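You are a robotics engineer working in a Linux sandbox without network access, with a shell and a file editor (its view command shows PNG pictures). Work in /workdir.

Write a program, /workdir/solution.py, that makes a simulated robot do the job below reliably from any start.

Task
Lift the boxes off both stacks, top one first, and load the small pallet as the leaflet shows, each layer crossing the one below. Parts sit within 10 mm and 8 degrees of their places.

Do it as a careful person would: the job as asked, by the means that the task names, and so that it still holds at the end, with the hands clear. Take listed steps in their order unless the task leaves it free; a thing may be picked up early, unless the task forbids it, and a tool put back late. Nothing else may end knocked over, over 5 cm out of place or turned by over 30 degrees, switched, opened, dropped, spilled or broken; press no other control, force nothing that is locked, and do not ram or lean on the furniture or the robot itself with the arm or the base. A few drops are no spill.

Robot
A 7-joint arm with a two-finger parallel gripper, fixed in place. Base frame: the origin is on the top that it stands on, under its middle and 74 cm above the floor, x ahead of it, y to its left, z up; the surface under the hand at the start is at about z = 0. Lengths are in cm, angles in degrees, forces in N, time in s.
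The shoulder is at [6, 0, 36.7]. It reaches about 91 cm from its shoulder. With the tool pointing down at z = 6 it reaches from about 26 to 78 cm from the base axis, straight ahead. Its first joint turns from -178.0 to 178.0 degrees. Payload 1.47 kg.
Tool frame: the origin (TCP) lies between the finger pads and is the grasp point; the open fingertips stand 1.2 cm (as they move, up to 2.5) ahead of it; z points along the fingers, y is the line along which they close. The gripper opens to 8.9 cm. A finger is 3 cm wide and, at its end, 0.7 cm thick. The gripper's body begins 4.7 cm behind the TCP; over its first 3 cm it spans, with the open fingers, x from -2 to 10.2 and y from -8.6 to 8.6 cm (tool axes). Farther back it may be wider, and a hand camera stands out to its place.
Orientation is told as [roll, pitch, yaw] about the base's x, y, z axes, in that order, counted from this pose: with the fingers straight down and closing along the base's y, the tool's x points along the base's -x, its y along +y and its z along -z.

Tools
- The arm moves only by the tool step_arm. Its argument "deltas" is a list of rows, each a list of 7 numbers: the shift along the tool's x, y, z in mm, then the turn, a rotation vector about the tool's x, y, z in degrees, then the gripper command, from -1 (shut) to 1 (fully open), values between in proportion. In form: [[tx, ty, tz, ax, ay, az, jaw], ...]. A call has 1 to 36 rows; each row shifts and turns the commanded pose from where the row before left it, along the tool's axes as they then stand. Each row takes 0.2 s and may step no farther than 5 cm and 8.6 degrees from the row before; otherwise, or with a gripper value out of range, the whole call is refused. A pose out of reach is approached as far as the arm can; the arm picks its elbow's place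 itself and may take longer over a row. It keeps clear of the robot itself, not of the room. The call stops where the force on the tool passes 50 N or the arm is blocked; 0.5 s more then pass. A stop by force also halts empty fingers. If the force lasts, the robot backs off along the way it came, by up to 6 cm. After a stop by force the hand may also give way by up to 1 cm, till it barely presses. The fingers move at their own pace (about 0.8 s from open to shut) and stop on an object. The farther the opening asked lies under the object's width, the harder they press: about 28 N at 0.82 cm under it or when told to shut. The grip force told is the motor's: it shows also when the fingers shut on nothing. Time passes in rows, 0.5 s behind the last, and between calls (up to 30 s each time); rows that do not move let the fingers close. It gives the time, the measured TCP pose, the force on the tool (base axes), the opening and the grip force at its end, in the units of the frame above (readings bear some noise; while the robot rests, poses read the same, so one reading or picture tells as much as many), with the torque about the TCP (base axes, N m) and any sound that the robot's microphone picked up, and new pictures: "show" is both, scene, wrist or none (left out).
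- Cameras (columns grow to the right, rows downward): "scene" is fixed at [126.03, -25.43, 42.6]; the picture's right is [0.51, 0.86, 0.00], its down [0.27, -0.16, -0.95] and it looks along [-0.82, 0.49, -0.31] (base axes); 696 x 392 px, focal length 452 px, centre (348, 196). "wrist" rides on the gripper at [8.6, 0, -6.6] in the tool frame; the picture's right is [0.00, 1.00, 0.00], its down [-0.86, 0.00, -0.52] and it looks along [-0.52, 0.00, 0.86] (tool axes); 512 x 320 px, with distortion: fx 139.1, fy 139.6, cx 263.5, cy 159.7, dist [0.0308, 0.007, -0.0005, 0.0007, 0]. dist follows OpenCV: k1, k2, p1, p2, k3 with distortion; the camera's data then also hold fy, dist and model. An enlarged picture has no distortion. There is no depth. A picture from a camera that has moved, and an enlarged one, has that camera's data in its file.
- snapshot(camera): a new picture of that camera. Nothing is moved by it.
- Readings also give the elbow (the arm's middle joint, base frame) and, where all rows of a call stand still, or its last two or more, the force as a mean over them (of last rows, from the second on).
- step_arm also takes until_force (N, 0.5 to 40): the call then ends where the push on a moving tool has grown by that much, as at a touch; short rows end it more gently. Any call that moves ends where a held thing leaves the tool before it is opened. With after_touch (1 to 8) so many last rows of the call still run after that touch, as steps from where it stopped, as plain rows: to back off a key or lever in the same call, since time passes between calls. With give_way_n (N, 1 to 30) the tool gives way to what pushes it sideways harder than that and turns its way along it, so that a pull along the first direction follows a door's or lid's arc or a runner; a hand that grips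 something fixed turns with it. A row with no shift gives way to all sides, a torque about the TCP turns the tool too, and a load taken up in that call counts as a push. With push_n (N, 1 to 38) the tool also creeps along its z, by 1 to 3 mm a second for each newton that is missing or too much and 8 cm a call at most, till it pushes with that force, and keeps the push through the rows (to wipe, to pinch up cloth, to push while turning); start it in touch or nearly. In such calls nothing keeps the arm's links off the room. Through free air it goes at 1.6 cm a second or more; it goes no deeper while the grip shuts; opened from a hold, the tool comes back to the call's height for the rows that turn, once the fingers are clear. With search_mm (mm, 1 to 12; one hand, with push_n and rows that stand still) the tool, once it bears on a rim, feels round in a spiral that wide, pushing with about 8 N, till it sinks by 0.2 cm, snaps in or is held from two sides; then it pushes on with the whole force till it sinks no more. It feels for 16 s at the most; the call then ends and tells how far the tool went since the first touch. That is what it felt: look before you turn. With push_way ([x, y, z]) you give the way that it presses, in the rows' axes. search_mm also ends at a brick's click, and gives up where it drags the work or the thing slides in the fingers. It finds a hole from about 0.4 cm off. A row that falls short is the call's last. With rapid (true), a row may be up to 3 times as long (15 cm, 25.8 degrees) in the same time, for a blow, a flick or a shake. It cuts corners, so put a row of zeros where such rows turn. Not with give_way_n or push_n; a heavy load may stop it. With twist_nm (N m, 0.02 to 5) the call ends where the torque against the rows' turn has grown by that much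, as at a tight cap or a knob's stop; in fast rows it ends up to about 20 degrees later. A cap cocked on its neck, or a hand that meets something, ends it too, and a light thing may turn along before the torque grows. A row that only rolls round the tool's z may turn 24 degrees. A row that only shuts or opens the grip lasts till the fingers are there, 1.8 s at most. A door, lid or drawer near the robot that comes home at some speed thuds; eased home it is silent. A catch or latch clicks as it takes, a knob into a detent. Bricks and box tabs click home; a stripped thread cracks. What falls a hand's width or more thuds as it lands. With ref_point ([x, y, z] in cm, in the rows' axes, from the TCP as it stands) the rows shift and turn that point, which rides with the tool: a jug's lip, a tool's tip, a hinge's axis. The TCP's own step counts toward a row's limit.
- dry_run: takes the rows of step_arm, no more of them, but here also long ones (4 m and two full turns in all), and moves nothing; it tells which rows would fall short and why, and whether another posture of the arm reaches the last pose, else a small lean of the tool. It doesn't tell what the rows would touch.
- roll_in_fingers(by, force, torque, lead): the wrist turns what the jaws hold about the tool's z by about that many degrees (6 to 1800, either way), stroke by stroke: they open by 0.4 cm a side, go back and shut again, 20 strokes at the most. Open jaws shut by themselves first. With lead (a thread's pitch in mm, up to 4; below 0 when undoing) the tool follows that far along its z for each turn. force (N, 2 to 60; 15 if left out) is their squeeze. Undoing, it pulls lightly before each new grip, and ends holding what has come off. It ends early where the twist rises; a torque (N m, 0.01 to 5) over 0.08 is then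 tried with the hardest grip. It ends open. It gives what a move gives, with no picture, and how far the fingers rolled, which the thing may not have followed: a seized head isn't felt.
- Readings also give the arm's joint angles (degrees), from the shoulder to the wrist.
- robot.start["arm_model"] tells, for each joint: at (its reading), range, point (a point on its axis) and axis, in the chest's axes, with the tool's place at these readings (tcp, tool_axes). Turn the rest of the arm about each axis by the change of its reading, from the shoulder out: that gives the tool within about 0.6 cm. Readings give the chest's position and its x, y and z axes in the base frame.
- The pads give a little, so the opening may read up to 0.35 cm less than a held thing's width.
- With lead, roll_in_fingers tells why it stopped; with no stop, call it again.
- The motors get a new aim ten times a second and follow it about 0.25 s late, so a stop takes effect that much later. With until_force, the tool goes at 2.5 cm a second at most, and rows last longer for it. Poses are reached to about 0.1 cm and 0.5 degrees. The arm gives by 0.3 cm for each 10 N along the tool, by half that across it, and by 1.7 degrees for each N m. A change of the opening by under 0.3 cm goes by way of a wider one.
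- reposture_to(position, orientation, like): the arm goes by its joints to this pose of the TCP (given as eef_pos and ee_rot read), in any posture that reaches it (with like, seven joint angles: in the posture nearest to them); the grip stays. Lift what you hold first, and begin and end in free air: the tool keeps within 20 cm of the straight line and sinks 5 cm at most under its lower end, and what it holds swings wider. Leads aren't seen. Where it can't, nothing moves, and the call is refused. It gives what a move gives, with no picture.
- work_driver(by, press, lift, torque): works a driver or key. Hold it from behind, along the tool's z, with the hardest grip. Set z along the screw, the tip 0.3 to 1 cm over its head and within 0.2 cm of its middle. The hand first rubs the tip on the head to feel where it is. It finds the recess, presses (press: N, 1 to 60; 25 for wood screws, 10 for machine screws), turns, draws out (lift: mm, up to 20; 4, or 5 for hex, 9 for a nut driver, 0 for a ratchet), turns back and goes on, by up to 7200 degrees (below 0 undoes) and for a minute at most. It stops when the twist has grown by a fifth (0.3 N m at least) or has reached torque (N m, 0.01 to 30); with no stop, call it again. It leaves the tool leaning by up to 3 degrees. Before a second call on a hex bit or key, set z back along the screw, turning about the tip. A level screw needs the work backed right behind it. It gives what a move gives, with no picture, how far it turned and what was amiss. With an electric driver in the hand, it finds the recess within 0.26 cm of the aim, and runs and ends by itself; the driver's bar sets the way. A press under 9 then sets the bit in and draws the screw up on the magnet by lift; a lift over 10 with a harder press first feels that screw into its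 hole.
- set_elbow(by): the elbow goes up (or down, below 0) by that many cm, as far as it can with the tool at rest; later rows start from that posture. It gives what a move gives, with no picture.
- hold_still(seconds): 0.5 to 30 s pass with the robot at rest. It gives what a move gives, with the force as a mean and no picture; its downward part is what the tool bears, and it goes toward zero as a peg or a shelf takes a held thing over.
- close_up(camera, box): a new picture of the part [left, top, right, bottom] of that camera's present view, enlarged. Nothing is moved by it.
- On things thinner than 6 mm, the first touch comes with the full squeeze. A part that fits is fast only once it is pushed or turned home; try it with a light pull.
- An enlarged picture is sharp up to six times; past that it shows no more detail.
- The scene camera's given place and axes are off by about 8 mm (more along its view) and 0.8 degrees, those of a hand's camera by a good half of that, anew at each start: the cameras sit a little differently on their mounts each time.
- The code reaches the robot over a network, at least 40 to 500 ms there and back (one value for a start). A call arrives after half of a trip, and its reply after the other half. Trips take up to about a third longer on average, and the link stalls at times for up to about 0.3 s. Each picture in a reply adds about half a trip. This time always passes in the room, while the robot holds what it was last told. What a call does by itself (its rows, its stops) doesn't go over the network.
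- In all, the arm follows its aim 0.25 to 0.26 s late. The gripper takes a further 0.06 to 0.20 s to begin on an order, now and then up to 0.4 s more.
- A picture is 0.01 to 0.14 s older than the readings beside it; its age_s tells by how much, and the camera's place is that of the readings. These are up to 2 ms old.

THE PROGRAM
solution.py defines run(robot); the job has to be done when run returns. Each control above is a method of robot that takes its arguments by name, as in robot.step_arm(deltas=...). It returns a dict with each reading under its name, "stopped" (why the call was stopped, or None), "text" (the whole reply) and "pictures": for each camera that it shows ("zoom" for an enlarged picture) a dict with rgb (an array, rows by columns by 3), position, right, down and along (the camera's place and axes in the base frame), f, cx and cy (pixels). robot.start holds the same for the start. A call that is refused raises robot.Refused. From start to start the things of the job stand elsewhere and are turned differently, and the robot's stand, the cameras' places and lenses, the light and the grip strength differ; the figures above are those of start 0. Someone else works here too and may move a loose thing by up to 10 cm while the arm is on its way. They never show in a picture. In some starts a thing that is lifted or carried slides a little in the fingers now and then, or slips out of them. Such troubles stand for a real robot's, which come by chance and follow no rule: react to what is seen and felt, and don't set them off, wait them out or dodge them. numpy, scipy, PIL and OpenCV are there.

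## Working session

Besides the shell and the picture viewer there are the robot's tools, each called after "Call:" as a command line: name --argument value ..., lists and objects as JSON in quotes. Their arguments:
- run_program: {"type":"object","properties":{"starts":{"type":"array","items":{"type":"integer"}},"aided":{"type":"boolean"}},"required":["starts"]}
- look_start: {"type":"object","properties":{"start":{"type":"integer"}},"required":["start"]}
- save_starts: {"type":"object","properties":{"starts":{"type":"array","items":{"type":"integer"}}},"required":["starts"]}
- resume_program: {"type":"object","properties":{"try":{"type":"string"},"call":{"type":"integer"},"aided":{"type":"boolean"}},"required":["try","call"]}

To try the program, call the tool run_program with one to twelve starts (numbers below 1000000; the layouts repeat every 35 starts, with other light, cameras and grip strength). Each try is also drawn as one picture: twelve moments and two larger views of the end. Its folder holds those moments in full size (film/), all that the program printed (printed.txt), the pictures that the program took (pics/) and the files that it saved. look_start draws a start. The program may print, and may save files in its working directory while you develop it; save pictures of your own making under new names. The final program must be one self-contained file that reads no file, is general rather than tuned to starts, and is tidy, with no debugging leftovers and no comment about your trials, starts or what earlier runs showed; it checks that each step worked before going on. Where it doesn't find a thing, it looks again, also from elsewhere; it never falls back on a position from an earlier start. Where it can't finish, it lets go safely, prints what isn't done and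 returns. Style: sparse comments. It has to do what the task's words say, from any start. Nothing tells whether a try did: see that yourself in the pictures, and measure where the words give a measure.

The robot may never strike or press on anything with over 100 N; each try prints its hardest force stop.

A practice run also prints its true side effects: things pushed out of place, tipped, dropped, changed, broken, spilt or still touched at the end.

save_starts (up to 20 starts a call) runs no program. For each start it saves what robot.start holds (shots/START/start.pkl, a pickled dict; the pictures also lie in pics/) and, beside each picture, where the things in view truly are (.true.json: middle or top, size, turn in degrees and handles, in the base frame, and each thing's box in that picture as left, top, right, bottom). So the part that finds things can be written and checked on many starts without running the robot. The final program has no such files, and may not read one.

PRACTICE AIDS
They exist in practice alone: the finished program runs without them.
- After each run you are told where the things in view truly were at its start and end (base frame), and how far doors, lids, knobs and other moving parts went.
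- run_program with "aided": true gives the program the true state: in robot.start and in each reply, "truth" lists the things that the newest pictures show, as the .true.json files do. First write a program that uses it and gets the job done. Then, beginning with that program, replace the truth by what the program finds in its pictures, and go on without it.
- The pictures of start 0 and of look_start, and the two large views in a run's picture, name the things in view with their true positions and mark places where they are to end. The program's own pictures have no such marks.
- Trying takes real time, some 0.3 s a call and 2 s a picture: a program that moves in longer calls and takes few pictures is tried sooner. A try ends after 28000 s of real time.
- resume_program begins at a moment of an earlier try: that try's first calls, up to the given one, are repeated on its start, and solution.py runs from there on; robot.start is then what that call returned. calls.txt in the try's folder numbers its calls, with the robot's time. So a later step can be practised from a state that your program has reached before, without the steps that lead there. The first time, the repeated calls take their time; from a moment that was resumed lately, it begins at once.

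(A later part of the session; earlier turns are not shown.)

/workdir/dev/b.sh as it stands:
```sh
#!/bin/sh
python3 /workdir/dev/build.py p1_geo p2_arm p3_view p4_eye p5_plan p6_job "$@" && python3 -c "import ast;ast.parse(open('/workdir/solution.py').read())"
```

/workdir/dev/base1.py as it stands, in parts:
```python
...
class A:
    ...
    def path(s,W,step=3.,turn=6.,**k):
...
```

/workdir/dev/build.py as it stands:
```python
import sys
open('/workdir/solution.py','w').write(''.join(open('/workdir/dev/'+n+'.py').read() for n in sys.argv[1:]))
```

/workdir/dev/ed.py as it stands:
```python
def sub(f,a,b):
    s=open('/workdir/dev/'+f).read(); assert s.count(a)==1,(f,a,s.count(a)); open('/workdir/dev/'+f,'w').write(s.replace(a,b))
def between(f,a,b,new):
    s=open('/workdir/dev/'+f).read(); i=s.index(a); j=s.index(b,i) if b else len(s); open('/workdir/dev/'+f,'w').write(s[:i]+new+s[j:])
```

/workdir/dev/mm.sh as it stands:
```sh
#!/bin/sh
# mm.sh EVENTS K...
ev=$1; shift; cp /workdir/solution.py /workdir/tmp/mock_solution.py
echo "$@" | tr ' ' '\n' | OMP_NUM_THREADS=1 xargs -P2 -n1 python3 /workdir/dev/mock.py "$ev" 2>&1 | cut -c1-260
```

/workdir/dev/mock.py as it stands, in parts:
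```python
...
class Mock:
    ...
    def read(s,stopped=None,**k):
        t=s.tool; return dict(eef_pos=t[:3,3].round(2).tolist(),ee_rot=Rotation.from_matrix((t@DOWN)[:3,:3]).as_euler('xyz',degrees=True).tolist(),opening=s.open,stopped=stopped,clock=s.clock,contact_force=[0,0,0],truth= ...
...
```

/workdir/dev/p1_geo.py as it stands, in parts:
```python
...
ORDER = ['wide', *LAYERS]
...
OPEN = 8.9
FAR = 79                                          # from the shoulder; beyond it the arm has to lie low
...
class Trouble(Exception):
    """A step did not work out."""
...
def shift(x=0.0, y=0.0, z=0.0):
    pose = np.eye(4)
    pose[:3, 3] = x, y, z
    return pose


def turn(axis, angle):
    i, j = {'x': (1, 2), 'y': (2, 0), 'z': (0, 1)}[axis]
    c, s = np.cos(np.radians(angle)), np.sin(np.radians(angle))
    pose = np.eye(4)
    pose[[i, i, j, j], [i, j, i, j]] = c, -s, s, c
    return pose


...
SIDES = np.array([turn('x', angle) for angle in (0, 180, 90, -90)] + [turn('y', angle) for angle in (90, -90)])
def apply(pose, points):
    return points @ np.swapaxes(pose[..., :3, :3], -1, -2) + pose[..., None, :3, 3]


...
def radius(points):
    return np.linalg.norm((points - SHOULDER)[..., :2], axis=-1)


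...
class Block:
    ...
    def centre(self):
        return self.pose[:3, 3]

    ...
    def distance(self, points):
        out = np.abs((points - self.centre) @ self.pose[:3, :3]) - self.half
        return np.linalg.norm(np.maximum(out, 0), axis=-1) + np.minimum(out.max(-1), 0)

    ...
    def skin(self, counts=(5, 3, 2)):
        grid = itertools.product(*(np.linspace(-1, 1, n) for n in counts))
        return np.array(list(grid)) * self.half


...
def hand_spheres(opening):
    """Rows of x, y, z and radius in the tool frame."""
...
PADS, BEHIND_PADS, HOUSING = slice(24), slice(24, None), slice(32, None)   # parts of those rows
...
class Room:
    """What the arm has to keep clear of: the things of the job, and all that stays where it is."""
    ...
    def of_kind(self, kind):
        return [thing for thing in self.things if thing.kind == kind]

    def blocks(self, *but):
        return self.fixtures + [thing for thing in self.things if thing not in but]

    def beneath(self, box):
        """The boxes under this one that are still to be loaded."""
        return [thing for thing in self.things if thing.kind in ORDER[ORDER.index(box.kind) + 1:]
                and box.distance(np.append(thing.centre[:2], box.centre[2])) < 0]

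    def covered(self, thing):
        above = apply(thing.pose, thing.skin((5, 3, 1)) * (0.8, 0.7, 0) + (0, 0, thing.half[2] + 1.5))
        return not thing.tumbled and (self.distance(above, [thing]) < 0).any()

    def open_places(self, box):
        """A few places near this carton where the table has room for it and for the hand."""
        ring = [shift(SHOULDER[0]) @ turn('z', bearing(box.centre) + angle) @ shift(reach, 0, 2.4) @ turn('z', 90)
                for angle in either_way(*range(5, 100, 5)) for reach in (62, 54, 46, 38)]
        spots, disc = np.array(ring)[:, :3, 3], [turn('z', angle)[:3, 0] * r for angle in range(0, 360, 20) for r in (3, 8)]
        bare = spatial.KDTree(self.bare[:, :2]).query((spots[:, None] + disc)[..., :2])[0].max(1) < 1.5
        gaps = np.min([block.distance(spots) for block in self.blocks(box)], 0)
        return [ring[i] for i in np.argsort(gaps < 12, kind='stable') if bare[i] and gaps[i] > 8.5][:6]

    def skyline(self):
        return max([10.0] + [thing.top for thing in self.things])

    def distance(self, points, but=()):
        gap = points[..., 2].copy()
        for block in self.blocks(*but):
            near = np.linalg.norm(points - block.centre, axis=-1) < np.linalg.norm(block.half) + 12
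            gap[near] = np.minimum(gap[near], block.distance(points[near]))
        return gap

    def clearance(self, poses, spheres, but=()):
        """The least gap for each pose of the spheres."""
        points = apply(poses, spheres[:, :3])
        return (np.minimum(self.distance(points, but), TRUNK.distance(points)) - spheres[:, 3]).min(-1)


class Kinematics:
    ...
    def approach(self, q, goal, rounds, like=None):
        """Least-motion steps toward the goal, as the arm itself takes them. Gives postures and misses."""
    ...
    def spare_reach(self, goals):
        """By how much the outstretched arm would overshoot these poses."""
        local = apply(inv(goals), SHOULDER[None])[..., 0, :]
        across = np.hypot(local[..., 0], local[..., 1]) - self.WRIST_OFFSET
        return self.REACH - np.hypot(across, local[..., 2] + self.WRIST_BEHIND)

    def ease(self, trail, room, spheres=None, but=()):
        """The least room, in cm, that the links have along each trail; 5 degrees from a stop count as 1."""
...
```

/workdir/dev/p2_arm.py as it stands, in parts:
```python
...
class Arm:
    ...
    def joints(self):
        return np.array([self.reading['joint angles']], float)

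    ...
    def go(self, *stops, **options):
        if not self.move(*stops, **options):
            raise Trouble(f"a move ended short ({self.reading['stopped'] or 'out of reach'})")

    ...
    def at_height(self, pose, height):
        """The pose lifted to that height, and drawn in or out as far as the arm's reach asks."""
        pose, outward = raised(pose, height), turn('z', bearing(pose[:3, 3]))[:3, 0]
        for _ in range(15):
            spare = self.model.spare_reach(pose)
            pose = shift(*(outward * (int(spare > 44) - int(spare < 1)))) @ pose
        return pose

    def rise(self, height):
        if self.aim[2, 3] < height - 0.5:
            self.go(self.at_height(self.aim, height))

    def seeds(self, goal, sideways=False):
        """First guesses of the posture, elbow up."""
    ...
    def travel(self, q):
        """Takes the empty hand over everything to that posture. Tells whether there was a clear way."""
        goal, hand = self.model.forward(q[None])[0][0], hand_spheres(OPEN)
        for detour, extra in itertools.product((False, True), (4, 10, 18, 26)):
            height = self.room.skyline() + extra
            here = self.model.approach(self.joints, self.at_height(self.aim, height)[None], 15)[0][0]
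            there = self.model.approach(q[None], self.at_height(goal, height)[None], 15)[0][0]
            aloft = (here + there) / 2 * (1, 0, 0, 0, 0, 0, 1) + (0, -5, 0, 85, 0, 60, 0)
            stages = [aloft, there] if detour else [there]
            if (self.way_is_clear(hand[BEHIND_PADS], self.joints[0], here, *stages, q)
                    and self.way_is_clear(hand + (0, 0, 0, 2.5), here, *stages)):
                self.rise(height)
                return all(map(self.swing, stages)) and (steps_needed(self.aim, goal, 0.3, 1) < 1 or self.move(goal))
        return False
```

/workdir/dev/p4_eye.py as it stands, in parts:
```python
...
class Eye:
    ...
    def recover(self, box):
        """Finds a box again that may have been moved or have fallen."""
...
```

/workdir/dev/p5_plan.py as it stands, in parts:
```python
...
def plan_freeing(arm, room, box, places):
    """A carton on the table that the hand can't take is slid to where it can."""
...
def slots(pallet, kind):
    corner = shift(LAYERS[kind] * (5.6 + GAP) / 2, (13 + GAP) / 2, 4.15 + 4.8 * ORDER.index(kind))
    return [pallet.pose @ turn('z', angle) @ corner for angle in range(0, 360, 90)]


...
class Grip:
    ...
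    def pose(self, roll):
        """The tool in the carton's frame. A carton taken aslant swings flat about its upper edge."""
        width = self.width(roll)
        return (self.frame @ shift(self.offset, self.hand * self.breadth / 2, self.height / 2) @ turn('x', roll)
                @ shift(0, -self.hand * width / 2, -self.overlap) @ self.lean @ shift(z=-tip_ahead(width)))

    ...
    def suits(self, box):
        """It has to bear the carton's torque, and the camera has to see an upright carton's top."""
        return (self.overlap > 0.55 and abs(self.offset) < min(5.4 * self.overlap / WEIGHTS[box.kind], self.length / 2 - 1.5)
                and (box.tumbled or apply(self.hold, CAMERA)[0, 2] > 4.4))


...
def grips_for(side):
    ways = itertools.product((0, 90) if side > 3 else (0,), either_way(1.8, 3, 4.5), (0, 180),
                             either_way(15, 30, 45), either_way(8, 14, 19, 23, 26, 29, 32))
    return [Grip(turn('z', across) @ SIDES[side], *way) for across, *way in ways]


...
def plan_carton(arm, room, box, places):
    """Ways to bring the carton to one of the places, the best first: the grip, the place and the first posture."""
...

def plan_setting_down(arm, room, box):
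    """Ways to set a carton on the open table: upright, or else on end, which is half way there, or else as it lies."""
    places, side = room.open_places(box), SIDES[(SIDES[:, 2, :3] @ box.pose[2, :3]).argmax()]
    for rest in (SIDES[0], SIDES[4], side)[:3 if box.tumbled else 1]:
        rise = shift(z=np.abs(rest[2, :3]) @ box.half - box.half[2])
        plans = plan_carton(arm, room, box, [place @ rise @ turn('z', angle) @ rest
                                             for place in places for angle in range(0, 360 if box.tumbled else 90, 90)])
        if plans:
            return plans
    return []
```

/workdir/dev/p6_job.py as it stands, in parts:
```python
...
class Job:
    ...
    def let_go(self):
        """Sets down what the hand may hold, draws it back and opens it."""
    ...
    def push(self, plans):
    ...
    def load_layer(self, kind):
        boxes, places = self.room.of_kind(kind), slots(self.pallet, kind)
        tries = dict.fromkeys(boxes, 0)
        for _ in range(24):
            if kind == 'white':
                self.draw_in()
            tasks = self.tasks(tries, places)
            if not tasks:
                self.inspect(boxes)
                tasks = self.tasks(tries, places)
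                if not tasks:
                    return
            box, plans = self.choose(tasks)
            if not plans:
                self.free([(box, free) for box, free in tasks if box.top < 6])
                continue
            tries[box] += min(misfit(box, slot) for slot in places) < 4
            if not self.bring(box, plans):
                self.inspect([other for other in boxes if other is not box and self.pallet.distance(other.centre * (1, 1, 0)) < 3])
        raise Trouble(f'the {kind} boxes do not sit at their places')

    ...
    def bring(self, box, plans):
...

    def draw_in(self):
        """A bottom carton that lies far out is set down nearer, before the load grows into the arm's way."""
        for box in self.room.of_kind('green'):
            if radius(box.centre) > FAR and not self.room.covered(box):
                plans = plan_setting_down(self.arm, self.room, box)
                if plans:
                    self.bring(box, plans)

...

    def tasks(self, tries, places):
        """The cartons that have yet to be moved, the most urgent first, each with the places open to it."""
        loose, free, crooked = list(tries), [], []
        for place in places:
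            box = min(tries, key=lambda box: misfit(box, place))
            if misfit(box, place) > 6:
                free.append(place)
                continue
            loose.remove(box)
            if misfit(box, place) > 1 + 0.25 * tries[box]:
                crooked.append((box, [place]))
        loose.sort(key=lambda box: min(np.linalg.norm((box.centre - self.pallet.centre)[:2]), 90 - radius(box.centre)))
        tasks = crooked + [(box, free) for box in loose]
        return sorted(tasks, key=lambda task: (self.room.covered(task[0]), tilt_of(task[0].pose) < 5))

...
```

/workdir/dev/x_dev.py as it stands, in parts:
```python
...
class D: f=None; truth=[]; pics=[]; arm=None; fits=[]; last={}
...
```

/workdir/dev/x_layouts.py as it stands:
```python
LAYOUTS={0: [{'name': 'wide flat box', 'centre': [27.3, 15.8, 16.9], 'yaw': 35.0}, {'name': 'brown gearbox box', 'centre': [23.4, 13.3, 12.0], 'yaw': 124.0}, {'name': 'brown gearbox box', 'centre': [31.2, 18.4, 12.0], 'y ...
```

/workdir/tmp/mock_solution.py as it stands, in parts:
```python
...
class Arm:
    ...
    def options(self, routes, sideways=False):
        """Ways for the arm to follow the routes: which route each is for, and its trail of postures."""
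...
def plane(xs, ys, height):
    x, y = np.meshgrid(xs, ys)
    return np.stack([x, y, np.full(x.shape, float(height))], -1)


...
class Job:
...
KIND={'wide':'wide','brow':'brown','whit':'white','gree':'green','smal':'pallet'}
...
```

```bash
cd /workdir/dev; cat > /workdir/tmp/e1.py <<'EOF'
import sys; sys.path.insert(0,'/workdir/dev')
from ed import *
sub('p2_arm.py','''        for detour, extra in itertools.product((False, True), (4, 10, 18, 26)):
            height = self.room.skyline() + extra
            here = self.model.approach(self.joints, self.at_height(self.aim, height)[None], 15)[0][0]
''','''        for lift, detour, extra in itertools.product((True, False), (False, True), (4, 10, 18, 26)):
            height = self.room.skyline() + extra
            here = self.model.approach(self.joints, self.at_height(self.aim, height)[None], 15 * lift or 1)[0][0]
''')
EOF
sed -n 118,142p p2_arm.py
```

```text
        if depth == 0 or (bow[:, 2].min() > -4 and np.linalg.norm(bow, axis=1).max() < 18):
            angles = Rotation.from_matrix((goal @ DOWN)[:3, :3]).as_euler('xyz', degrees=True)
            with contextlib.suppress(self.robot.Refused):
                self.reading = self.robot.reposture_to(position=way[-1].tolist(), orientation=angles.tolist(),
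                                                       like=q.tolist())
                self.aim = self.pose if self.reading['stopped'] else goal
                if self.reading['stopped']:
                    raise Trouble(f"a change of posture ended short ({self.reading['stopped']})")
                return True
        return depth > 0 and self.swing((self.joints[0] + q) / 2, depth - 1) and self.swing(q, depth - 1)

    def travel(self, q):
        """Takes the empty hand over everything to that posture. Tells whether there was a clear way."""
        goal, hand = self.model.forward(q[None])[0][0], hand_spheres(OPEN)
        for detour, extra in itertools.product((False, True), (4, 10, 18, 26)):
            height = self.room.skyline() + extra
            here = self.model.approach(self.joints, self.at_height(self.aim, height)[None], 15)[0][0]
            there = self.model.approach(q[None], self.at_height(goal, height)[None], 15)[0][0]
            aloft = (here + there) / 2 * (1, 0, 0, 0, 0, 0, 1) + (0, -5, 0, 85, 0, 60, 0)
            stages = [aloft, there] if detour else [there]
            if (self.way_is_clear(hand[BEHIND_PADS], self.joints[0], here, *stages, q)
                    and self.way_is_clear(hand + (0, 0, 0, 2.5), here, *stages)):
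                self.rise(height)
                return all(map(self.swing, stages)) and (steps_needed(self.aim, goal, 0.3, 1) < 1 or self.move(goal))
        return False
```

```bash
cd /workdir/dev; cat > /workdir/tmp/e1.py <<'EOF'
import sys; sys.path.insert(0,'/workdir/dev')
from ed import *
between('p2_arm.py','''        for detour, extra in itertools.product((False, True), (4, 10, 18, 26)):''','''            there = self.model''','''        for lift, detour, extra in itertools.product((True, False), (False, True), (4, 10, 18, 26)):
            height, here = self.room.skyline() + extra, self.joints[0]
            if lift:
                here = self.model.approach(self.joints, self.at_height(self.aim, height)[None], 15)[0][0]
''')
sub('p2_arm.py','''                self.rise(height)
''','''                if lift and self.aim[2, 3] < height - 0.5:
                    self.go(self.at_height(self.aim, height))
''')
sub('p2_arm.py','''    def rise(self, height):
        if self.aim[2, 3] < height - 0.5:
            self.go(self.at_height(self.aim, height))

''','')
EOF
python3 /workdir/tmp/e1.py; grep -n "rise(" p*.py; sh b.sh x_dev x_drop; timeout 560 ./mm.sh "{}" 1 5
```

```text
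Stopped: the hand has no way to get at a box. Not done: loading the brown, white, green boxes.
5 80s worst 39.88 troubles 2 push 0 []
1 122s worst 0.45 troubles 2 push 0 []
```

```bash
cd /workdir/dev; grep -v "face<\|confirm<\|scan" /workdir/tmp/m5/log.txt | tail -30 | cut -c1-300; python3 - <<'EOF'
exec(open('/workdir/dev/x_layouts.py').read())
for t in LAYOUTS[5]: print(t)
EOF
```

```text
0 survey 
10     find_pallet<survey pallet pic [0] sup 0.97 moved [ 0. -0.  0.] [0. 0. 0.] | err 0.05 [-0.    0.   -0.05] yaw 0.0 tilt 0/0
10     find_pallet<survey pallet pic [1] sup 0.99 moved [-0. -0.  0.] [0. 0. 0.] | err 0.05 [-0.    0.   -0.05] yaw 0.0 tilt 0/0
10     find_pallet<survey pallet pic [2] sup 0.99 moved [ 0.01 -0.02  0.  ] [ 0.  0. -0.] | err 0.05 [ 0.01 -0.01 -0.05] yaw -0.0 tilt 0/0
10     find_pallet<survey pallet pic [3] sup 0.99 moved [-0.   -0.01  0.  ] [0. 0. 0.] | err 0.05 [ 0.   -0.   -0.05] yaw 0.0 tilt 0/0
15 map_table 
15 find 
22 find 
35 load_wide 
35 carry_wide 
43    wide plan depth 1.6 tilt 24 skew 0 heading 90 [-66.  50. -30.  88.  40. 140.  98.]
64       stop: force [47.87, -2.66, 8.25] goal [47.86 -2.66  8.25] F [0, 0, 0] o 8.9 
67 recover 
72 find 
95 load_layer 
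97 carry_carton brown [52.1 23.5 12. ] o0 R0 p-0 -> [49.33  0.19] q [ 27  16   0 115   0  49 -48]
117 carry_carton brown [ 27.1  -14.51  12.  ] o0 R0 p-15 -> [35.47  5.42] q [-32 -14   0 150  -2  59  -6]
132 DROPPED high brown [34.18 -7.27 19.59]
132 !! TROUBLE dropped for practice |  [35.35, -7.82, 24.42] o 0.0 F [0, 0, 0] 
132 let_go 
135 recover 
150     hunt brown pic [29, 30, 31, 32] span 26 score 0.87 [32.33 -8.6   2.42] up [0. 0. 1.] err 0.08 [-0.07 -0.04  0.02] yaw 0.4 tilt 0/0
150     hunt brown pic [29, 30, 31, 32] span 4 score 0.87 [32.29 -8.62  2.42] up [-0. -0.  1.] err 0.12 [-0.11 -0.06  0.02] yaw 0.2 tilt 0/0
150 inspect 
157 carry_carton brown [66.6 14.7 12. ] o0 R0 p-0 -> [45.02  9.73] q [ 14  36   0  85   0  59 109]
178 carry_carton brown [ 23.29 -23.    12.  ] o-1.8 R0 p-0 -> [39.79 -4.13] q [-51 -23   0 159   0  44 -28]
199 !! TROUBLE the hand has no way to get at a box |  [38.52, -2.85, 19.86] o 8.0 F [0, 0, 0] 
199 let_go 
204 VERDICT pallet [0. 0.] w 0.21/0 | b 10.30/90 0.18/0 0.15/0 0.20/0 | w 26.68/30 24.86/21 28.76/69 26.47/60 | g 38.95/70 33.73/20 39.88/41 33.36/60
204 END cpu 79 pics 43 ['brown', 'white', 'green'] mount [ 0.    0.01 -0.01] [ 0.   -0.01  0.  ] cast [-0.  0.] [('leaflet', array([33.55, 34.3 , 13.3 ]), array([42. , 30.5,  0.4])), ('wall', array([-0.03, 45.22,  0.  ]), array([240.,  10., 130.])), ('table', array([30.03, 13.05,  0.  ]), array([149Traceback (most recent call last):
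  File "<stdin>", line 1, in <module>
  File "<string>", line 2, in <module>
NameError: name 'np' is not defined
```

```bash
cd /workdir/dev; cat > /workdir/tmp/e1.py <<'EOF'
import sys; sys.path.insert(0,'/workdir/dev')
from ed import *
between('p6_job.py','''    def draw_in(self):''','''    def tasks(self''','''    def set_aside(self, box):
        """Moves a carton whose turn is yet to come to the open table. Tells whether there was a way."""
        plans = [] if self.room.covered(box) else plan_setting_down(self.arm, self.room, box)
        if plans:
            self.bring(box, plans)
        return bool(plans)

    def draw_in(self):
        """A bottom carton that lies far out is set down nearer, before the load grows into the arm's way."""
        for box in self.room.of_kind('green'):
            if radius(box.centre) > FAR:
                self.set_aside(box)

    def free(self, tasks):
        """Slides a carton that the hand can't take, or else clears away one that stands close to it."""
        for box, places in tasks:
            plans = plan_freeing(self.arm, self.room, box, places) if box.top < 6 else []
            if plans:
                try:
                    self.push(plans)
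                except Trouble:
                    self.let_go()
                box.pose = shift(*(plans[0][0][3] - plans[0][0][2])[:3, 3] * 0.8) @ box.pose
                return self.eye.recover(box)
        for box, _ in tasks:
            for other in sorted(self.room.after(box), key=lambda other: other.distance(box.centre)):
                if other.distance(box.centre) < 14 and self.set_aside(other):
                    return
        raise Trouble('the hand has no way to get at a box')

''')
sub('p6_job.py','self.free([(box, free) for box, free in tasks if box.top < 6])','self.free(tasks)')
between('p1_geo.py','''    def beneath(self, box):''','''    def covered''','''    def after(self, box):
        """The boxes of later layers."""
        return [thing for thing in self.things if thing.kind in ORDER[ORDER.index(box.kind) + 1:]]

    def beneath(self, box):
        return [thing for thing in self.after(box) if box.distance(np.append(thing.centre[:2], box.centre[2])) < 0]

''')
EOF
python3 /workdir/tmp/e1.py; sh b.sh x_dev x_drop; timeout 560 ./mm.sh "{}" 5 11 12 13;  grep -v "face<\|confirm<\|scan" /workdir/tmp/m5/log.txt | tail -n +22 | cut -c1-200
```

```text
150     hunt brown pic [29, 30, 31, 32] span 26 score 0.87 [32.33 -8.6   2.42] up [0. 0. 1.] err 0.08 [-0.07 -0.04  0.02] yaw 0.4 tilt 0/0
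150     hunt brown pic [29, 30, 31, 32] span 4 score 0.87 [32.29 -8.62  2.42] up [-0. -0.  1.] err 0.12 [-0.11 -0.06  0.02] yaw 0.2 tilt 0/0
150 inspect 
157 carry_carton brown [66.6 14.7 12. ] o0 R0 p-0 -> [45.02  9.73] q [ 14  36   0  85   0  59 109]
178 carry_carton brown [ 23.29 -23.    12.  ] o-1.8 R0 p-0 -> [39.79 -4.13] q [-51 -23   0 159   0  44 -28]
202 carry_carton white [ 27.1  -14.51   7.2 ] o0 R0 p-15 -> [ 18.29 -44.33] q [-32  -7   0 153  -3  50  -6]
222 !! TROUBLE the hand has no way to get at a box |  [20.82, -43.62, 11.41] o 8.0 F [0, 0, 0] 
222 let_go 
227 VERDICT pallet [0. 0.] w 0.21/0 | b 10.30/90 0.18/0 0.15/0 0.20/0 | w 26.68/30 34.30/22 36.31/40 26.47/60 | g 38.95/70 33.73/20 39.88/41 33.36/60
227 END cpu 88 pics 47 ['brown', 'white', 'green'] mount [ 0.    0.01 -0.01] [ 0.   -0.01  0.  ] cast [-0.  0.] [('leaflet', array([33.55, 34.3 , 13.3 ]), array([42. , 30.5,  0.4])), ('wall', array([-
```

```bash
ps aux | grep mock | head; for k in 11 12 13; do echo == $k; grep -v "face<\|confirm<\|scan" /workdir/tmp/m$k/log.txt | tail -n 12 | cut -c1-200; done
```

```text
agent     6429  0.0  0.0   4320  2700 ?        S    18:03   0:00 grep mock
== 11
731     hunt green pic [115, 116, 117, 118] span 26 score 0.75 [56.55 18.7   6.56] up [ 1.    0.01 -0.01] err 0.13 [-0.12  0.01  0.06] yaw 52.7 tilt 90/90
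731     hunt green pic [115, 116, 117, 118] span 4 score 0.74 [56.55 18.72  6.55] up [-1.   -0.01 -0.01] err 0.12 [-0.11  0.03  0.05] yaw 60.6 tilt 90/90
733 turn_carton 
757 recover 
769     hunt green pic [119, 120, 121, 122, 123] span 26 score 0.78 [42.49 27.78  2.48] up [ 0.01 -0.    1.  ] err 0.10 [ 0.05 -0.03  0.08] yaw -0.2 tilt 1/0
782     hunt green pic [124, 125, 126, 127, 128] span 4 score 0.88 [42.45 27.83  2.46] up [ 0. -0.  1.] err 0.06 [0.01 0.02 0.06] yaw 0.0 tilt 0/0
784 carry_carton green [25.8  -2.09  2.4 ] o3 R0 p15 -> [ 31.27 -25.68] q [  5 -28   1 152  -5  70 -18]
806 carry_carton green [42.77  9.69  2.4 ] o-1.8 R0 p-0 -> [ 40.82 -21.36] q [ 12 -12   0 141   0  51  87]
831 carry_carton green [42.44 27.81  2.4 ] o1.8 R0 p-0 -> [ 35.59 -35.22] q [ 35   2   0 126   0  53 -88]
856 inspect 
864 VERDICT pallet [0.   0.01] w 0.19/0 | b 0.18/0 0.15/0 0.20/0 0.21/0 | w 0.19/0 0.37/0 0.14/0 0.15/0 | g 0.18/0 0.16/0 0.17/0 0.15/0
864 END cpu 410 pics 143 [] mount [ 0.    0.01 -0.  ] [ 0.01 -0.   -0.  ] cast [-0.  0.] [('leaflet', array([ 69.68, -19.53,  13.3 ]), array([42. , 30.5,  0.4])), ('wall', array([81.36, 14.81,  0.  ])
== 12
449     hunt green pic [83, 84, 85, 86, 87] span 4 score 0.72 [ 19.37 -35.49   2.86] up [-0.01 -1.    0.01] err 0.09 [-0.03  0.06  0.06] yaw -0.3 tilt 90/90
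449 inspect 
459 turn_carton 
481 recover 
495     hunt green pic [90, 91, 92, 93, 94] span 26 score 0.76 [ 25.22 -32.62   6.49] up [-1. -0. -0.] err 0.13 [-0.12  0.03 -0.01] yaw 48.1 tilt 90/90
495     hunt green pic [90, 91, 92, 93, 94] span 4 score 0.76 [ 25.27 -32.58   6.46] up [-1.   -0.   -0.01] err 0.11 [-0.08  0.07 -0.04] yaw 5.4 tilt 91/90
498 turn_carton 
522 recover 
534 carry_carton green [ 25.3  -32.72   2.4 ] o3 R0 p-0 -> [31.97  1.92] q [-22 -15 -32 141 -10  52 -78]
555 inspect 
561 VERDICT pallet [-0.  0.] w 0.25/0 | b 0.17/0 0.16/0 0.16/0 0.19/0 | w 0.13/0 0.18/0 0.18/0 0.16/0 | g 0.18/0 0.19/0 0.14/0 0.15/0
561 END cpu 201 pics 103 [] mount [0.01 0.02 0.  ] [ 0.02 -0.01 -0.01] cast [-0.  0.] [('leaflet', array([30.04, 30.8 , 13.3 ]), array([42. , 30.5,  0.4])), ('wall', array([-3.51, 41.75,  0.  ]), arra
== 13
312     hunt brown pic [48, 49, 50, 51, 52] span 4 score 0.80 [55.78 37.03  6.54] up [-1.    0.01 -0.01] err 0.13 [-0.12 -0.03  0.04] yaw -26.5 tilt 91/90
315 turn_carton 
346 recover 
361     hunt brown pic [53, 54, 55] span 26 score 0.81 [13.63 53.5   6.34] up [-1.    0.01 -0.02] err 0.25 [-0.18  0.07 -0.16] yaw -38.6 tilt 91/90
361     hunt brown pic [53, 54, 55] span 4 score 0.82 [13.73 53.55  6.31] up [ 1. -0. -0.] err 0.24 [-0.07  0.12 -0.19] yaw -63.8 tilt 90/90
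365 turn_carton 
397 recover 
409     hunt brown pic [56, 57, 58, 59, 60] span 26 score 0.81 [55.51 37.11  6.49] up [-1.   -0.   -0.01] err 0.13 [-0.09 -0.09 -0.01] yaw 6.5 tilt 90/90
409     hunt brown pic [56, 57, 58, 59, 60] span 4 score 0.81 [55.54 37.09  6.52] up [ 1.    0.   -0.01] err 0.13 [-0.06 -0.11  0.02] yaw 17.3 tilt 90/90
412 turn_carton 
443 recover 
458     hunt brown pic [61, 62, 63] span 26 score 0.79 [20.11 60.29  6.57] up [ 1.   -0.    0.01] err 0.16 [-0.14 -0.05  0.07] yaw 13.7 tilt 89/90
```

```bash
cd /workdir/dev; cat >> x_dev.py <<'EOF'
_choose=Job.choose
def choose(self,tasks):
    r=self.room; D.nstate=getattr(D,'nstate',0)+1
    if any(b.tumbled or b.top<6 and b.kind!='green' for b,_ in tasks):
        B=lambda b:(b.kind,b.pose,2*b.half)
        pickle.dump(dict(q=self.arm.joints,aim=self.arm.aim,things=[B(b) for b in r.things],fix=[B(b) for b in r.fixtures],table=B(r.table),bare=r.bare,tasks=[(r.things.index(b),p) for b,p in tasks],start={k:v for k,v in self.arm.robot.start.items() if k not in('pictures','truth')}),open('state%d.pkl'%self.arm.reading['clock'],'wb'))
    return _choose(self,tasks)
Job.choose=choose
EOF
cat > st.py <<'EOF'
exec(open('/workdir/dev/rep.py').read().split("if __name__")[0])
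np.set_printoptions(precision=2, suppress=True, linewidth=200)
def load(path):
    S=pickle.load(open(path,'rb'))
    class R: start=S['start']
    room=Room(); room.things=[Block(*b) for b in S['things']]; room.fixtures=[Block(*b) for b in S['fix']]; room.table=Block(*S['table']); room.bare=S['bare']
    arm=Arm(R,room); arm.reading=dict(R.start); arm.reading['joint angles']=S['q'][0]; arm.aim=S['aim']
    return arm,room,[(room.things[i],p) for i,p in S['tasks']]
def draw(room,name='/workdir/tmp/s.png',extra=()):
    im=np.full((900,900,3),255,np.uint8); P=lambda p:np.c_[450-p[:,1]*5,600-p[:,0]*5].astype(np.int32)
    for p in P(room.bare): im[max(p[1],0):p[1]+2,max(p[0],0):p[0]+2]=(255,200,150)
    C={'brown':(60,110,170),'white':(170,170,170),'green':(60,150,60),'wide':(120,190,200)}
    for b in sorted(room.blocks(),key=lambda b:b.top)+list(extra):
        h=cv2.convexHull(P(apply(b.pose,b.skin((2,2,2))))); cv2.polylines(im,[h],True,(0,0,255) if b in extra else C.get(b.kind,(0,0,0)),2)
    cv2.imwrite(name,im)
EOF
head -12 rep.py; sh b.sh x_dev x_drop; (timeout 200 ./mm.sh "{}" 5 13; true); ls /workdir/tmp/m5 /workdir/tmp/m13
```

```text
import pickle,sys,glob,time
for n in ('p1_geo','p2_arm','p3_view','p4_eye','p5_plan','p6_job'): exec(open(f'/workdir/dev/{n}.py').read())
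np.set_printoptions(precision=2,suppress=True,linewidth=200)
sys.path.insert(0,'/workdir/dev'); from sheet import sheet
KIND={'wide':'wide','brow':'brown','whit':'white','gree':'green','smal':'pallet'}
def load(run): return pickle.load(open(glob.glob(f'/workdir/runs/{run}*/pics.pkl')[-1],'rb'))
def views_of(P,F):
    cam=Camera(); cam.mount,cam.cast=F['mount'],F['cast']
    return [View(P[n][0],cam,P[n][1],P[n][2]) for n in F['pics']]
def true_of(P,F):
    T=[t for t in P[F['pics'][-1]][3] if KIND.get(t['name'][:4])==F['kind']]
    return min(T,key=lambda t:np.linalg.norm(t['centre']-F['start'][:3,3])) if T else None
/workdir/tmp/m13:
log.txt
pics.pkl
state174.pkl
state211.pkl
state260.pkl
state312.pkl

/workdir/tmp/m5:
log.txt
pics.pkl
state154.pkl
state175.pkl
state199.pkl
state221.pkl
```

```bash
cd /workdir/dev; cat > /workdir/tmp/t5.py <<'EOF'
exec(open('/workdir/dev/st.py').read())
ims=[]
for f in ('m5/state221','m13/state312'):
    arm,room,tasks=load('/workdir/tmp/'+f+'.pkl'); box=tasks[0][0]; pl=room.open_places(box)
    print(box.kind,box.pose,len(pl)); draw(room,extra=[Block('brown',p) for p in pl]); ims.append(cv2.imread('/workdir/tmp/s.png')[100:,50:850])
cv2.imwrite('/workdir/tmp/s.png',np.hstack(ims))
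EOF
OMP_NUM_THREADS=1 python3 /workdir/tmp/t5.py
```

```text
brown [[ 0.91  0.42  0.   32.4 ]
 [-0.42  0.91  0.   -8.55]
 [ 0.    0.    1.    2.4 ]
 [ 0.    0.    0.    1.  ]] 0
brown [[ 0.01  0.59 -0.8  55.78]
 [ 0.   -0.8  -0.59 37.03]
 [-1.    0.01 -0.01  6.54]
 [ 0.    0.    0.    1.  ]] 6
```

View /workdir/tmp/s.png

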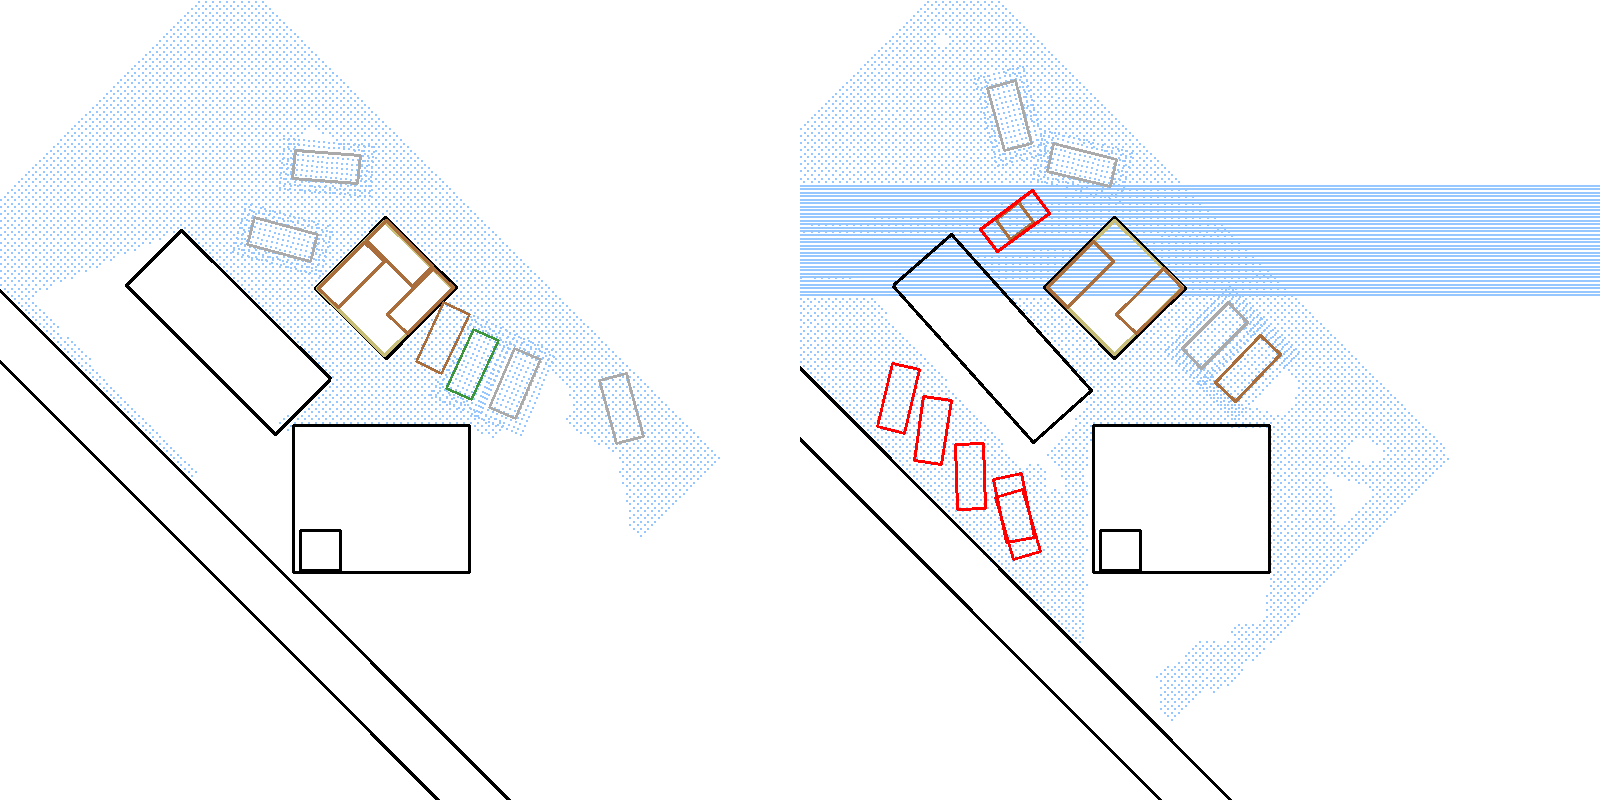

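```bash
cd /workdir/dev; cat > /workdir/tmp/e1.py <<'EOF'
import sys; sys.path.insert(0,'/workdir/dev')
from ed import *
between('p5_plan.py','def plan_setting_down(',None,'''def plan_setting_down(arm, room, box):
    """Ways to set a carton on the open table: upright, else on end where it can be righted next, else as it lies."""
    def rests(side):
        rise = shift(z=np.abs(side[2, :3]) @ box.half - box.half[2])
        return [place @ rise @ turn('z', angle) @ side for place in places for angle in range(0, 360, 90)]

    places, home = room.open_places(box), box.pose
    plans = plan_carton(arm, room, box, rests(SIDES[0]))
    if plans or not box.tumbled:
        return plans
    for on_end in rests(SIDES[4]):
        plans = plan_carton(arm, room, box, [on_end])
        box.pose = on_end
        leads_on = plans and plan_carton(arm, room, box, rests(SIDES[0]))
        box.pose = home
        if leads_on:
            return plans
    return plan_carton(arm, room, box, rests(SIDES[(SIDES[:, 2, :3] @ home[2, :3]).argmax()]))
''')
sub('p1_geo.py','for reach in (62, 54, 46, 38)]','for reach in (62, 54, 46, 70, 38)]')
EOF
python3 /workdir/tmp/e1.py; cat > /workdir/tmp/t5.py <<'EOF'
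exec(open('/workdir/dev/st.py').read())
for f in ('m5/state221','m13/state260','m13/state312'):
    arm,room,tasks=load('/workdir/tmp/'+f+'.pkl'); box=tasks[0][0]; pl=room.open_places(box); t=time.time()
    print(f,box.centre,box.pose[2,:3],[p[:2,3].round().tolist() for p in pl])
    P=plan_setting_down(arm,room,box); print(len(P),time.time()-t,P and P[0][0][1])
EOF
OMP_NUM_THREADS=1 python3 /workdir/tmp/t5.py
```

```text
m5/state221 [32.4  -8.55  2.4 ] [0. 0. 1.] [[68.0, 32.0], [65.0, 37.0]]
0 0.48731493949890137 []
m13/state260 [20.38 60.35  6.13] [ 1. -0.  0.] [[20.0, 60.0], [14.0, 53.0], [28.0, 66.0], [5.0, 46.0], [-2.0, 37.0], [-5.0, 36.0]]
57 20.471771717071533 [[ 0.    0.23 -0.97 20.37]
 [-0.    0.97  0.23 60.31]
 [ 1.    0.    0.    6.5 ]
 [ 0.    0.    0.    1.  ]]
m13/state312 [55.78 37.03  6.54] [-1.    0.01 -0.01] [[56.0, 37.0], [28.0, 66.0], [20.0, 60.0], [14.0, 53.0], [5.0, 46.0], [-2.0, 37.0]]
28 18.185396909713745 [[ 0.   -0.03  1.    4.68]
 [ 0.    1.    0.03 45.98]
 [-1.    0.    0.    6.5 ]
 [ 0.    0.    0.    1.  ]]
```

```bash
cd /workdir/dev; sh b.sh x_dev; sed -i 's/| cut -c1-260/| stdbuf -oL cut -c1-260/' mm.sh; timeout 300 ./mm.sh "{}" 24 29; nohup ./mm.sh "{}" 0 1 2 3 4 5 6 7 8 9 10 11 12 13 14 15 16 17 18 19 20 21 22 23 25 26 27 28 30 31 32 33 34 > /workdir/tmp/all.txt 2>&1 &
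```

```text
24 78s worst 0.33 troubles 0 push 0 []
Stopped: the hand has no way to get at a box. Not done: loading the green boxes.
29 81s worst 10.31 troubles 1 push 0 []
```

```bash
cd /workdir/dev; grep -v "face<\|confirm<\|scan" /workdir/tmp/m29/log.txt | tail -12 | cut -c1-300; ls /workdir/tmp/m29; python3 - <<'EOF'
import numpy as np
exec(open('/workdir/dev/x_layouts.py').read())
for t in LAYOUTS[29]: print(t['name'][:14],np.round(t['centre'],1),t['yaw'])
EOF
```

```text
191 carry_carton white [87.18 14.01  7.2 ] o0 R-29 p-0 -> [48.95  5.25] q [ 22  52 -18  71  24  31  77]
214 carry_carton white [29.6  22.48  7.2 ] o-1.8 R0 p-0 -> [45.25 15.05] q [ 41 -21   0 157   0  43 -45]
236 carry_carton white [20.29 22.98  7.2 ] o3 R0 p-0 -> [58.75  8.95] q [ 35 -27  28 160  17  46 -39]
256 inspect 
261 load_layer 
264 carry_carton green [72.48 14.11  2.4 ] o0 R0 p-0 -> [48.95 18.75] q [12 49  0 62  0 68 21]
286 carry_carton green [29.6  22.48  2.4 ] o0 R0 p-0 -> [55.05  5.25] q [ 44 -24   0 151   0  53 -42]
310 carry_carton green [20.29 22.98  2.4 ] o3 R0 p-0 -> [45.25  8.95] q [ 61 -30   0 156   0  55 -26]
332 !! TROUBLE the hand has no way to get at a box |  [45.25, 11.95, 29.46] o 8.0 F [0, 0, 0] 
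332 let_go 
335 VERDICT pallet [-0.  0.] w 0.44/0 | b 0.19/0 0.33/0 0.17/0 0.18/0 | w 0.21/0 0.18/0 0.40/0 0.17/0 | g 0.14/0 0.17/0 0.18/0 10.31/90
335 END cpu 81 pics 70 ['green'] mount [-0.    0.02 -0.  ] [ 0.03  0.   -0.01] cast [-0.  0.] [('leaflet', array([70.16, 41.71, 13.3 ]), array([42. , 30.5,  0.4])), ('wall', array([52.09, 72.  ,  0.  ]), array([240.,  10., 130.])), ('table', array([50.02, 27.5 ,  0.  ]), array([148.,  79., 200.]))]
log.txt
pics.pkl
wide flat box [25.  22.7 16.9] -2.0
brown gearbox  [20.3 23.  12. ] 87.0
brown gearbox  [29.6 22.5 12. ] 86.0
brown gearbox  [72.5 14.1 12. ] -9.0
brown gearbox  [87.2 14.  12. ] 100.0
white coupling [20.2 23.2  7.2] 87.0
white coupling [29.7 22.7  7.2] 87.0
white coupling [72.8 14.1  7.2] -9.0
white coupling [87.3 13.9  7.2] 100.0
green filter b [20.2 23.   2.4] 86.0
green filter b [29.8 22.3  2.4] 86.0
green filter b [72.8 14.1  2.4] -9.0
green filter b [87.3 13.6  2.4] 101.0
small pallet [52.  12.   1.6] 0.0
pallet load le [70.4 43.2 13.3] -11.0
```

```bash
cd /workdir/dev; grep -v "face<\|confirm<\|scan" /workdir/tmp/m29/log.txt | tail -22 | head -12| cut -c1-200; cat > /workdir/tmp/t6.py <<'EOF'
exec(open('/workdir/dev/st.py').read())
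exec(open('/workdir/dev/x_layouts.py').read())
class R: start=pickle.load(open('/workdir/shots/29/start.pkl','rb'))
T=LAYOUTS[29]; room=Room(); arm=Arm(R,room)
B=[Block(KIND[t['name'][:4]],shift(*t['centre'])@turn('z',t['yaw'])) for t in T if t['name'][:4] in KIND]
P=B[-1]; G=[b for b in B if b.kind=='green']; W=[b for b in B if b.kind=='white'][:2]
room.things=[P,Block('wide',P.pose@shift(z=4.05))]+[Block('brown',s) for s in slots(P,'brown')]+G+W+[Block('white',s) for s in slots(P,'white') if np.linalg.norm(s[:2,3]-(48.95,5.25))<1 or np.linalg.norm(s[:2,3]-(55,18.7))<1]
room.fixtures+=[Block('leaflet',shift(70.16,41.71,13.3)@turn('z',-11)@turn('x',60))]
room.table=Block('table',shift(50,27.5),(148,79,200)); room.bare=plane(np.arange(-20,120),np.arange(-8,62),0).reshape(-1,3)
box=G[3]; print([p[:2,3] for p in room.open_places(box)])
print(len(plan_setting_down(arm,room,box)))
grips=[g for g in grips_for(0) if g.suits(box)]; hand=hand_spheres(OPEN)
takes=box.pose@np.array([g.take for g in grips]); sp=arm.model.spare_reach(takes)
for g,t,s in zip(grips,takes,sp):
    if s>0.3 and g.offset==0: print(g.slant,g.hold[2,:3].round(1),'spare %.1f'%s,'pads %.1f'%room.clearance(t[None],hand_spheres(8)[PADS],[box])[0],'body %.1f'%room.clearance(t[None],hand[BEHIND_PADS])[0],'ridge %.1f'%room.clearance(t[None],hand[-8:-5])[0],arm.model.ease(arm.options([[t]])[1],room,hand[HOUSING],[box]))
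EOF
OMP_NUM_THREADS=1 python3 /workdir/tmp/t6.py
```

```text
60 recover 
65 find 
78 load_layer 
80 carry_carton brown [72.5 14.1 12. ] o0 R0 p-0 -> [48.95 18.75] q [12 49  0 62  0 69 21]
100 carry_carton brown [87.2  14.01 12.  ] o0 R-26 p-0 -> [45.25  8.95] q [ 10  54   0  65   0  35 -90]
122 carry_carton brown [29.6  22.48 12.  ] o0 R0 p-0 -> [55.05  5.25] q [ 44 -18   0 155   0  43 -42]
144 carry_carton brown [20.29 22.98 12.  ] o-3 R0 p15 -> [58.75 15.05] q [ 62 -19   1 154  -7  58 -20]
163 inspect 
168 load_layer 
171 carry_carton white [72.48 14.11  7.2 ] o0 R0 p-0 -> [55.05 18.75] q [12 52  0 65  0 63 21]
191 carry_carton white [87.18 14.01  7.2 ] o0 R-29 p-0 -> [48.95  5.25] q [ 22  52 -18  71  24  31  77]
214 carry_carton white [29.6  22.48  7.2 ] o-1.8 R0 p-0 -> [45.25 15.05] q [ 41 -21   0 157   0  43 -45]
[array([37.47, 53.42]), array([33.41, 46.53]), array([29.25, 48.74]), array([25.81, 41.52]), array([24.91, 50.58]), array([22.11, 43.09])]
0
(0, -32) [ 0.  0. -1.] spare 0.8 pads 0.4 body -1.3 ridge 5.1 [0.44 0.44 0.44]
(0, -32) [ 0.  0. -1.] spare 0.8 pads 0.4 body -1.3 ridge 5.7 [0.44 0.44 0.44]
```

```bash
cd /workdir/dev; cat >> /workdir/tmp/t6.py <<'EOF'
for b in room.blocks():
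    for g,t,s in zip(grips,takes,sp):
        if s>0.3 and g.offset==0:
            h=hand[BEHIND_PADS]; d=b.distance(apply(t,h[:,:3]))-h[:,3]
            if d.min()<1: print(b.kind,b.centre,d.min().round(2),h[d.argmin()])
            print('table',(apply(t,h[:,:3])[:,2]-h[:,3]).min()) if b is box else 0
room.things.remove(G[2])
P=plan_setting_down(arm,room,box); print(len(P),[(p[0][0].slant,p[0][0].offset) for p in P[:3]])
print([(g.slant,g.offset,round(s,1)) for g,s in zip(grips,sp) if s>0.3])
EOF
OMP_NUM_THREADS=1 python3 /workdir/tmp/t6.py; cat /workdir/tmp/all.txt; ls /workdir/runs | grep -E "start(29|64|99|134|169)$"; ls bak
```

```text
[array([37.47, 53.42]), array([33.41, 46.53]), array([29.25, 48.74]), array([25.81, 41.52]), array([24.91, 50.58]), array([22.11, 43.09])]
0
(0, -32) [ 0.  0. -1.] spare 0.8 pads 0.4 body -1.3 ridge 5.1 [0.44 0.44 0.44]
(0, -32) [ 0.  0. -1.] spare 0.8 pads 0.4 body -1.3 ridge 5.7 [0.44 0.44 0.44]
green [72.8 14.1  2.4] -1.31 [-0.4   6.95 -4.9   1.  ]
green [72.8 14.1  2.4] -1.31 [-0.4  -6.95 -4.9   1.  ]
table 3.491538363329079
table 3.491538363329079
0 []
[((0, -32), 0, np.float64(0.8)), ((0, -32), 0, np.float64(0.8)), ((0, -32), 1.8, np.float64(0.9)), ((0, -32), 1.8, np.float64(0.9)), ((0, -32), -1.8, np.float64(0.8)), ((0, -32), -1.8, np.float64(0.8)), ((0, -32), 3, np.float64(0.9)), ((0, -32), 3, np.float64(0.9)), ((0, -32), -3, np.float64(0.7)), ((0, -32), -3, np.float64(0.7))]
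011_start134
014_start29
020_start169
p1_geo.py
p2_arm.py
p3_view.py
p4_eye.py
p5_plan.py
p6_job.py
x_dev.py
```

```bash
cd /workdir/dev; for r in 014_start29 020_start169; do echo == $r; grep -E "carry_carton (b|w|g)|TROUBLE|VERDICT|push|load_layer" ../runs/$r/log.txt | grep -v "<" | cut -c1-170; done; cat /workdir/tmp/all.txt
```

```text
== 014_start29
== 020_start169
105 load_layer 
108 carry_carton brown [72.54 14.03 12.  ] o0 R0 p-0 -> [49.01 18.79] q [12 50 -1 61  1 69 21]
137 carry_carton brown [87.25 13.94 12.  ] o0 R-26 p-0 -> [45.31  8.99] q [  9  54   1  65  -1  35 -90]
167 carry_carton brown [29.73 22.43 12.  ] o0 R0 p-0 -> [55.11  5.28] q [ 43 -18   0 155   0  43 -43]
197 carry_carton brown [20.44 23.   12.  ] o-3 R0 p15 -> [58.81 15.08] q [ 60 -19   2 154  -7  58 -21]
228 load_layer 
232 carry_carton white [72.54 14.04  7.2 ] o0 R0 p-0 -> [55.11 18.78] q [12 52  1 65 -1 63 22]
261 carry_carton white [87.21 13.97  7.2 ] o0 R-29 p-0 -> [58.81  8.98] q [  8  50   2  72  -2  29 -90]
292 carry_carton white [29.73 22.43  7.2 ] o0 R0 p-0 -> [49.01  5.29] q [ 43 -18   0 155   0  43 -42]
322 carry_carton white [20.44 23.    7.2 ] o3 R0 p-0 -> [45.31 15.09] q [ 59 -24   2 160   1  44 -27]
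357 load_layer 
361 carry_carton green [72.54 14.04  2.4 ] o0 R0 p-0 -> [49.01 18.79] q [11 50  1 62 -1 68 22]
367 !! TROUBLE a move ended short (stopped in row 6: the force on the tool changed by as much as was asked; the commanded pose now lies on the row's line, as far along as
402 carry_carton green [87.21 13.97  2.4 ] o0 R-32 p-0 -> [45.31  8.99] q [ -2  49  15  77 -22  23 -78]
434 carry_carton green [74.58 19.88  2.4 ] o0 R0 p15 -> [55.11  5.28] q [23 37 -5 79 -6 51 33]
474 carry_carton green [54.37  5.28 20.1 ] o0 R0 p-0 -> [55.11  5.28] q [ 13   5  -7 116   1  60   6]
500 carry_carton green [29.73 22.43  2.4 ] o0 R0 p-0 -> [58.81 15.08] q [ 43 -24   1 151   0  53 -43]
531 carry_carton green [20.44 23.    2.4 ] o3 R0 p-0 -> [49.01 18.79] q [ 59 -30   1 156   1  55 -27]
566 VERDICT pallet [0.06 0.24] w 0.14/0 | b 0.38/0 0.15/0 0.30/0 0.47/0 | w 0.41/1 0.38/0 0.13/0 0.29/0 | g 0.40/0 0.58/1 0.13/0 0.51/0
```

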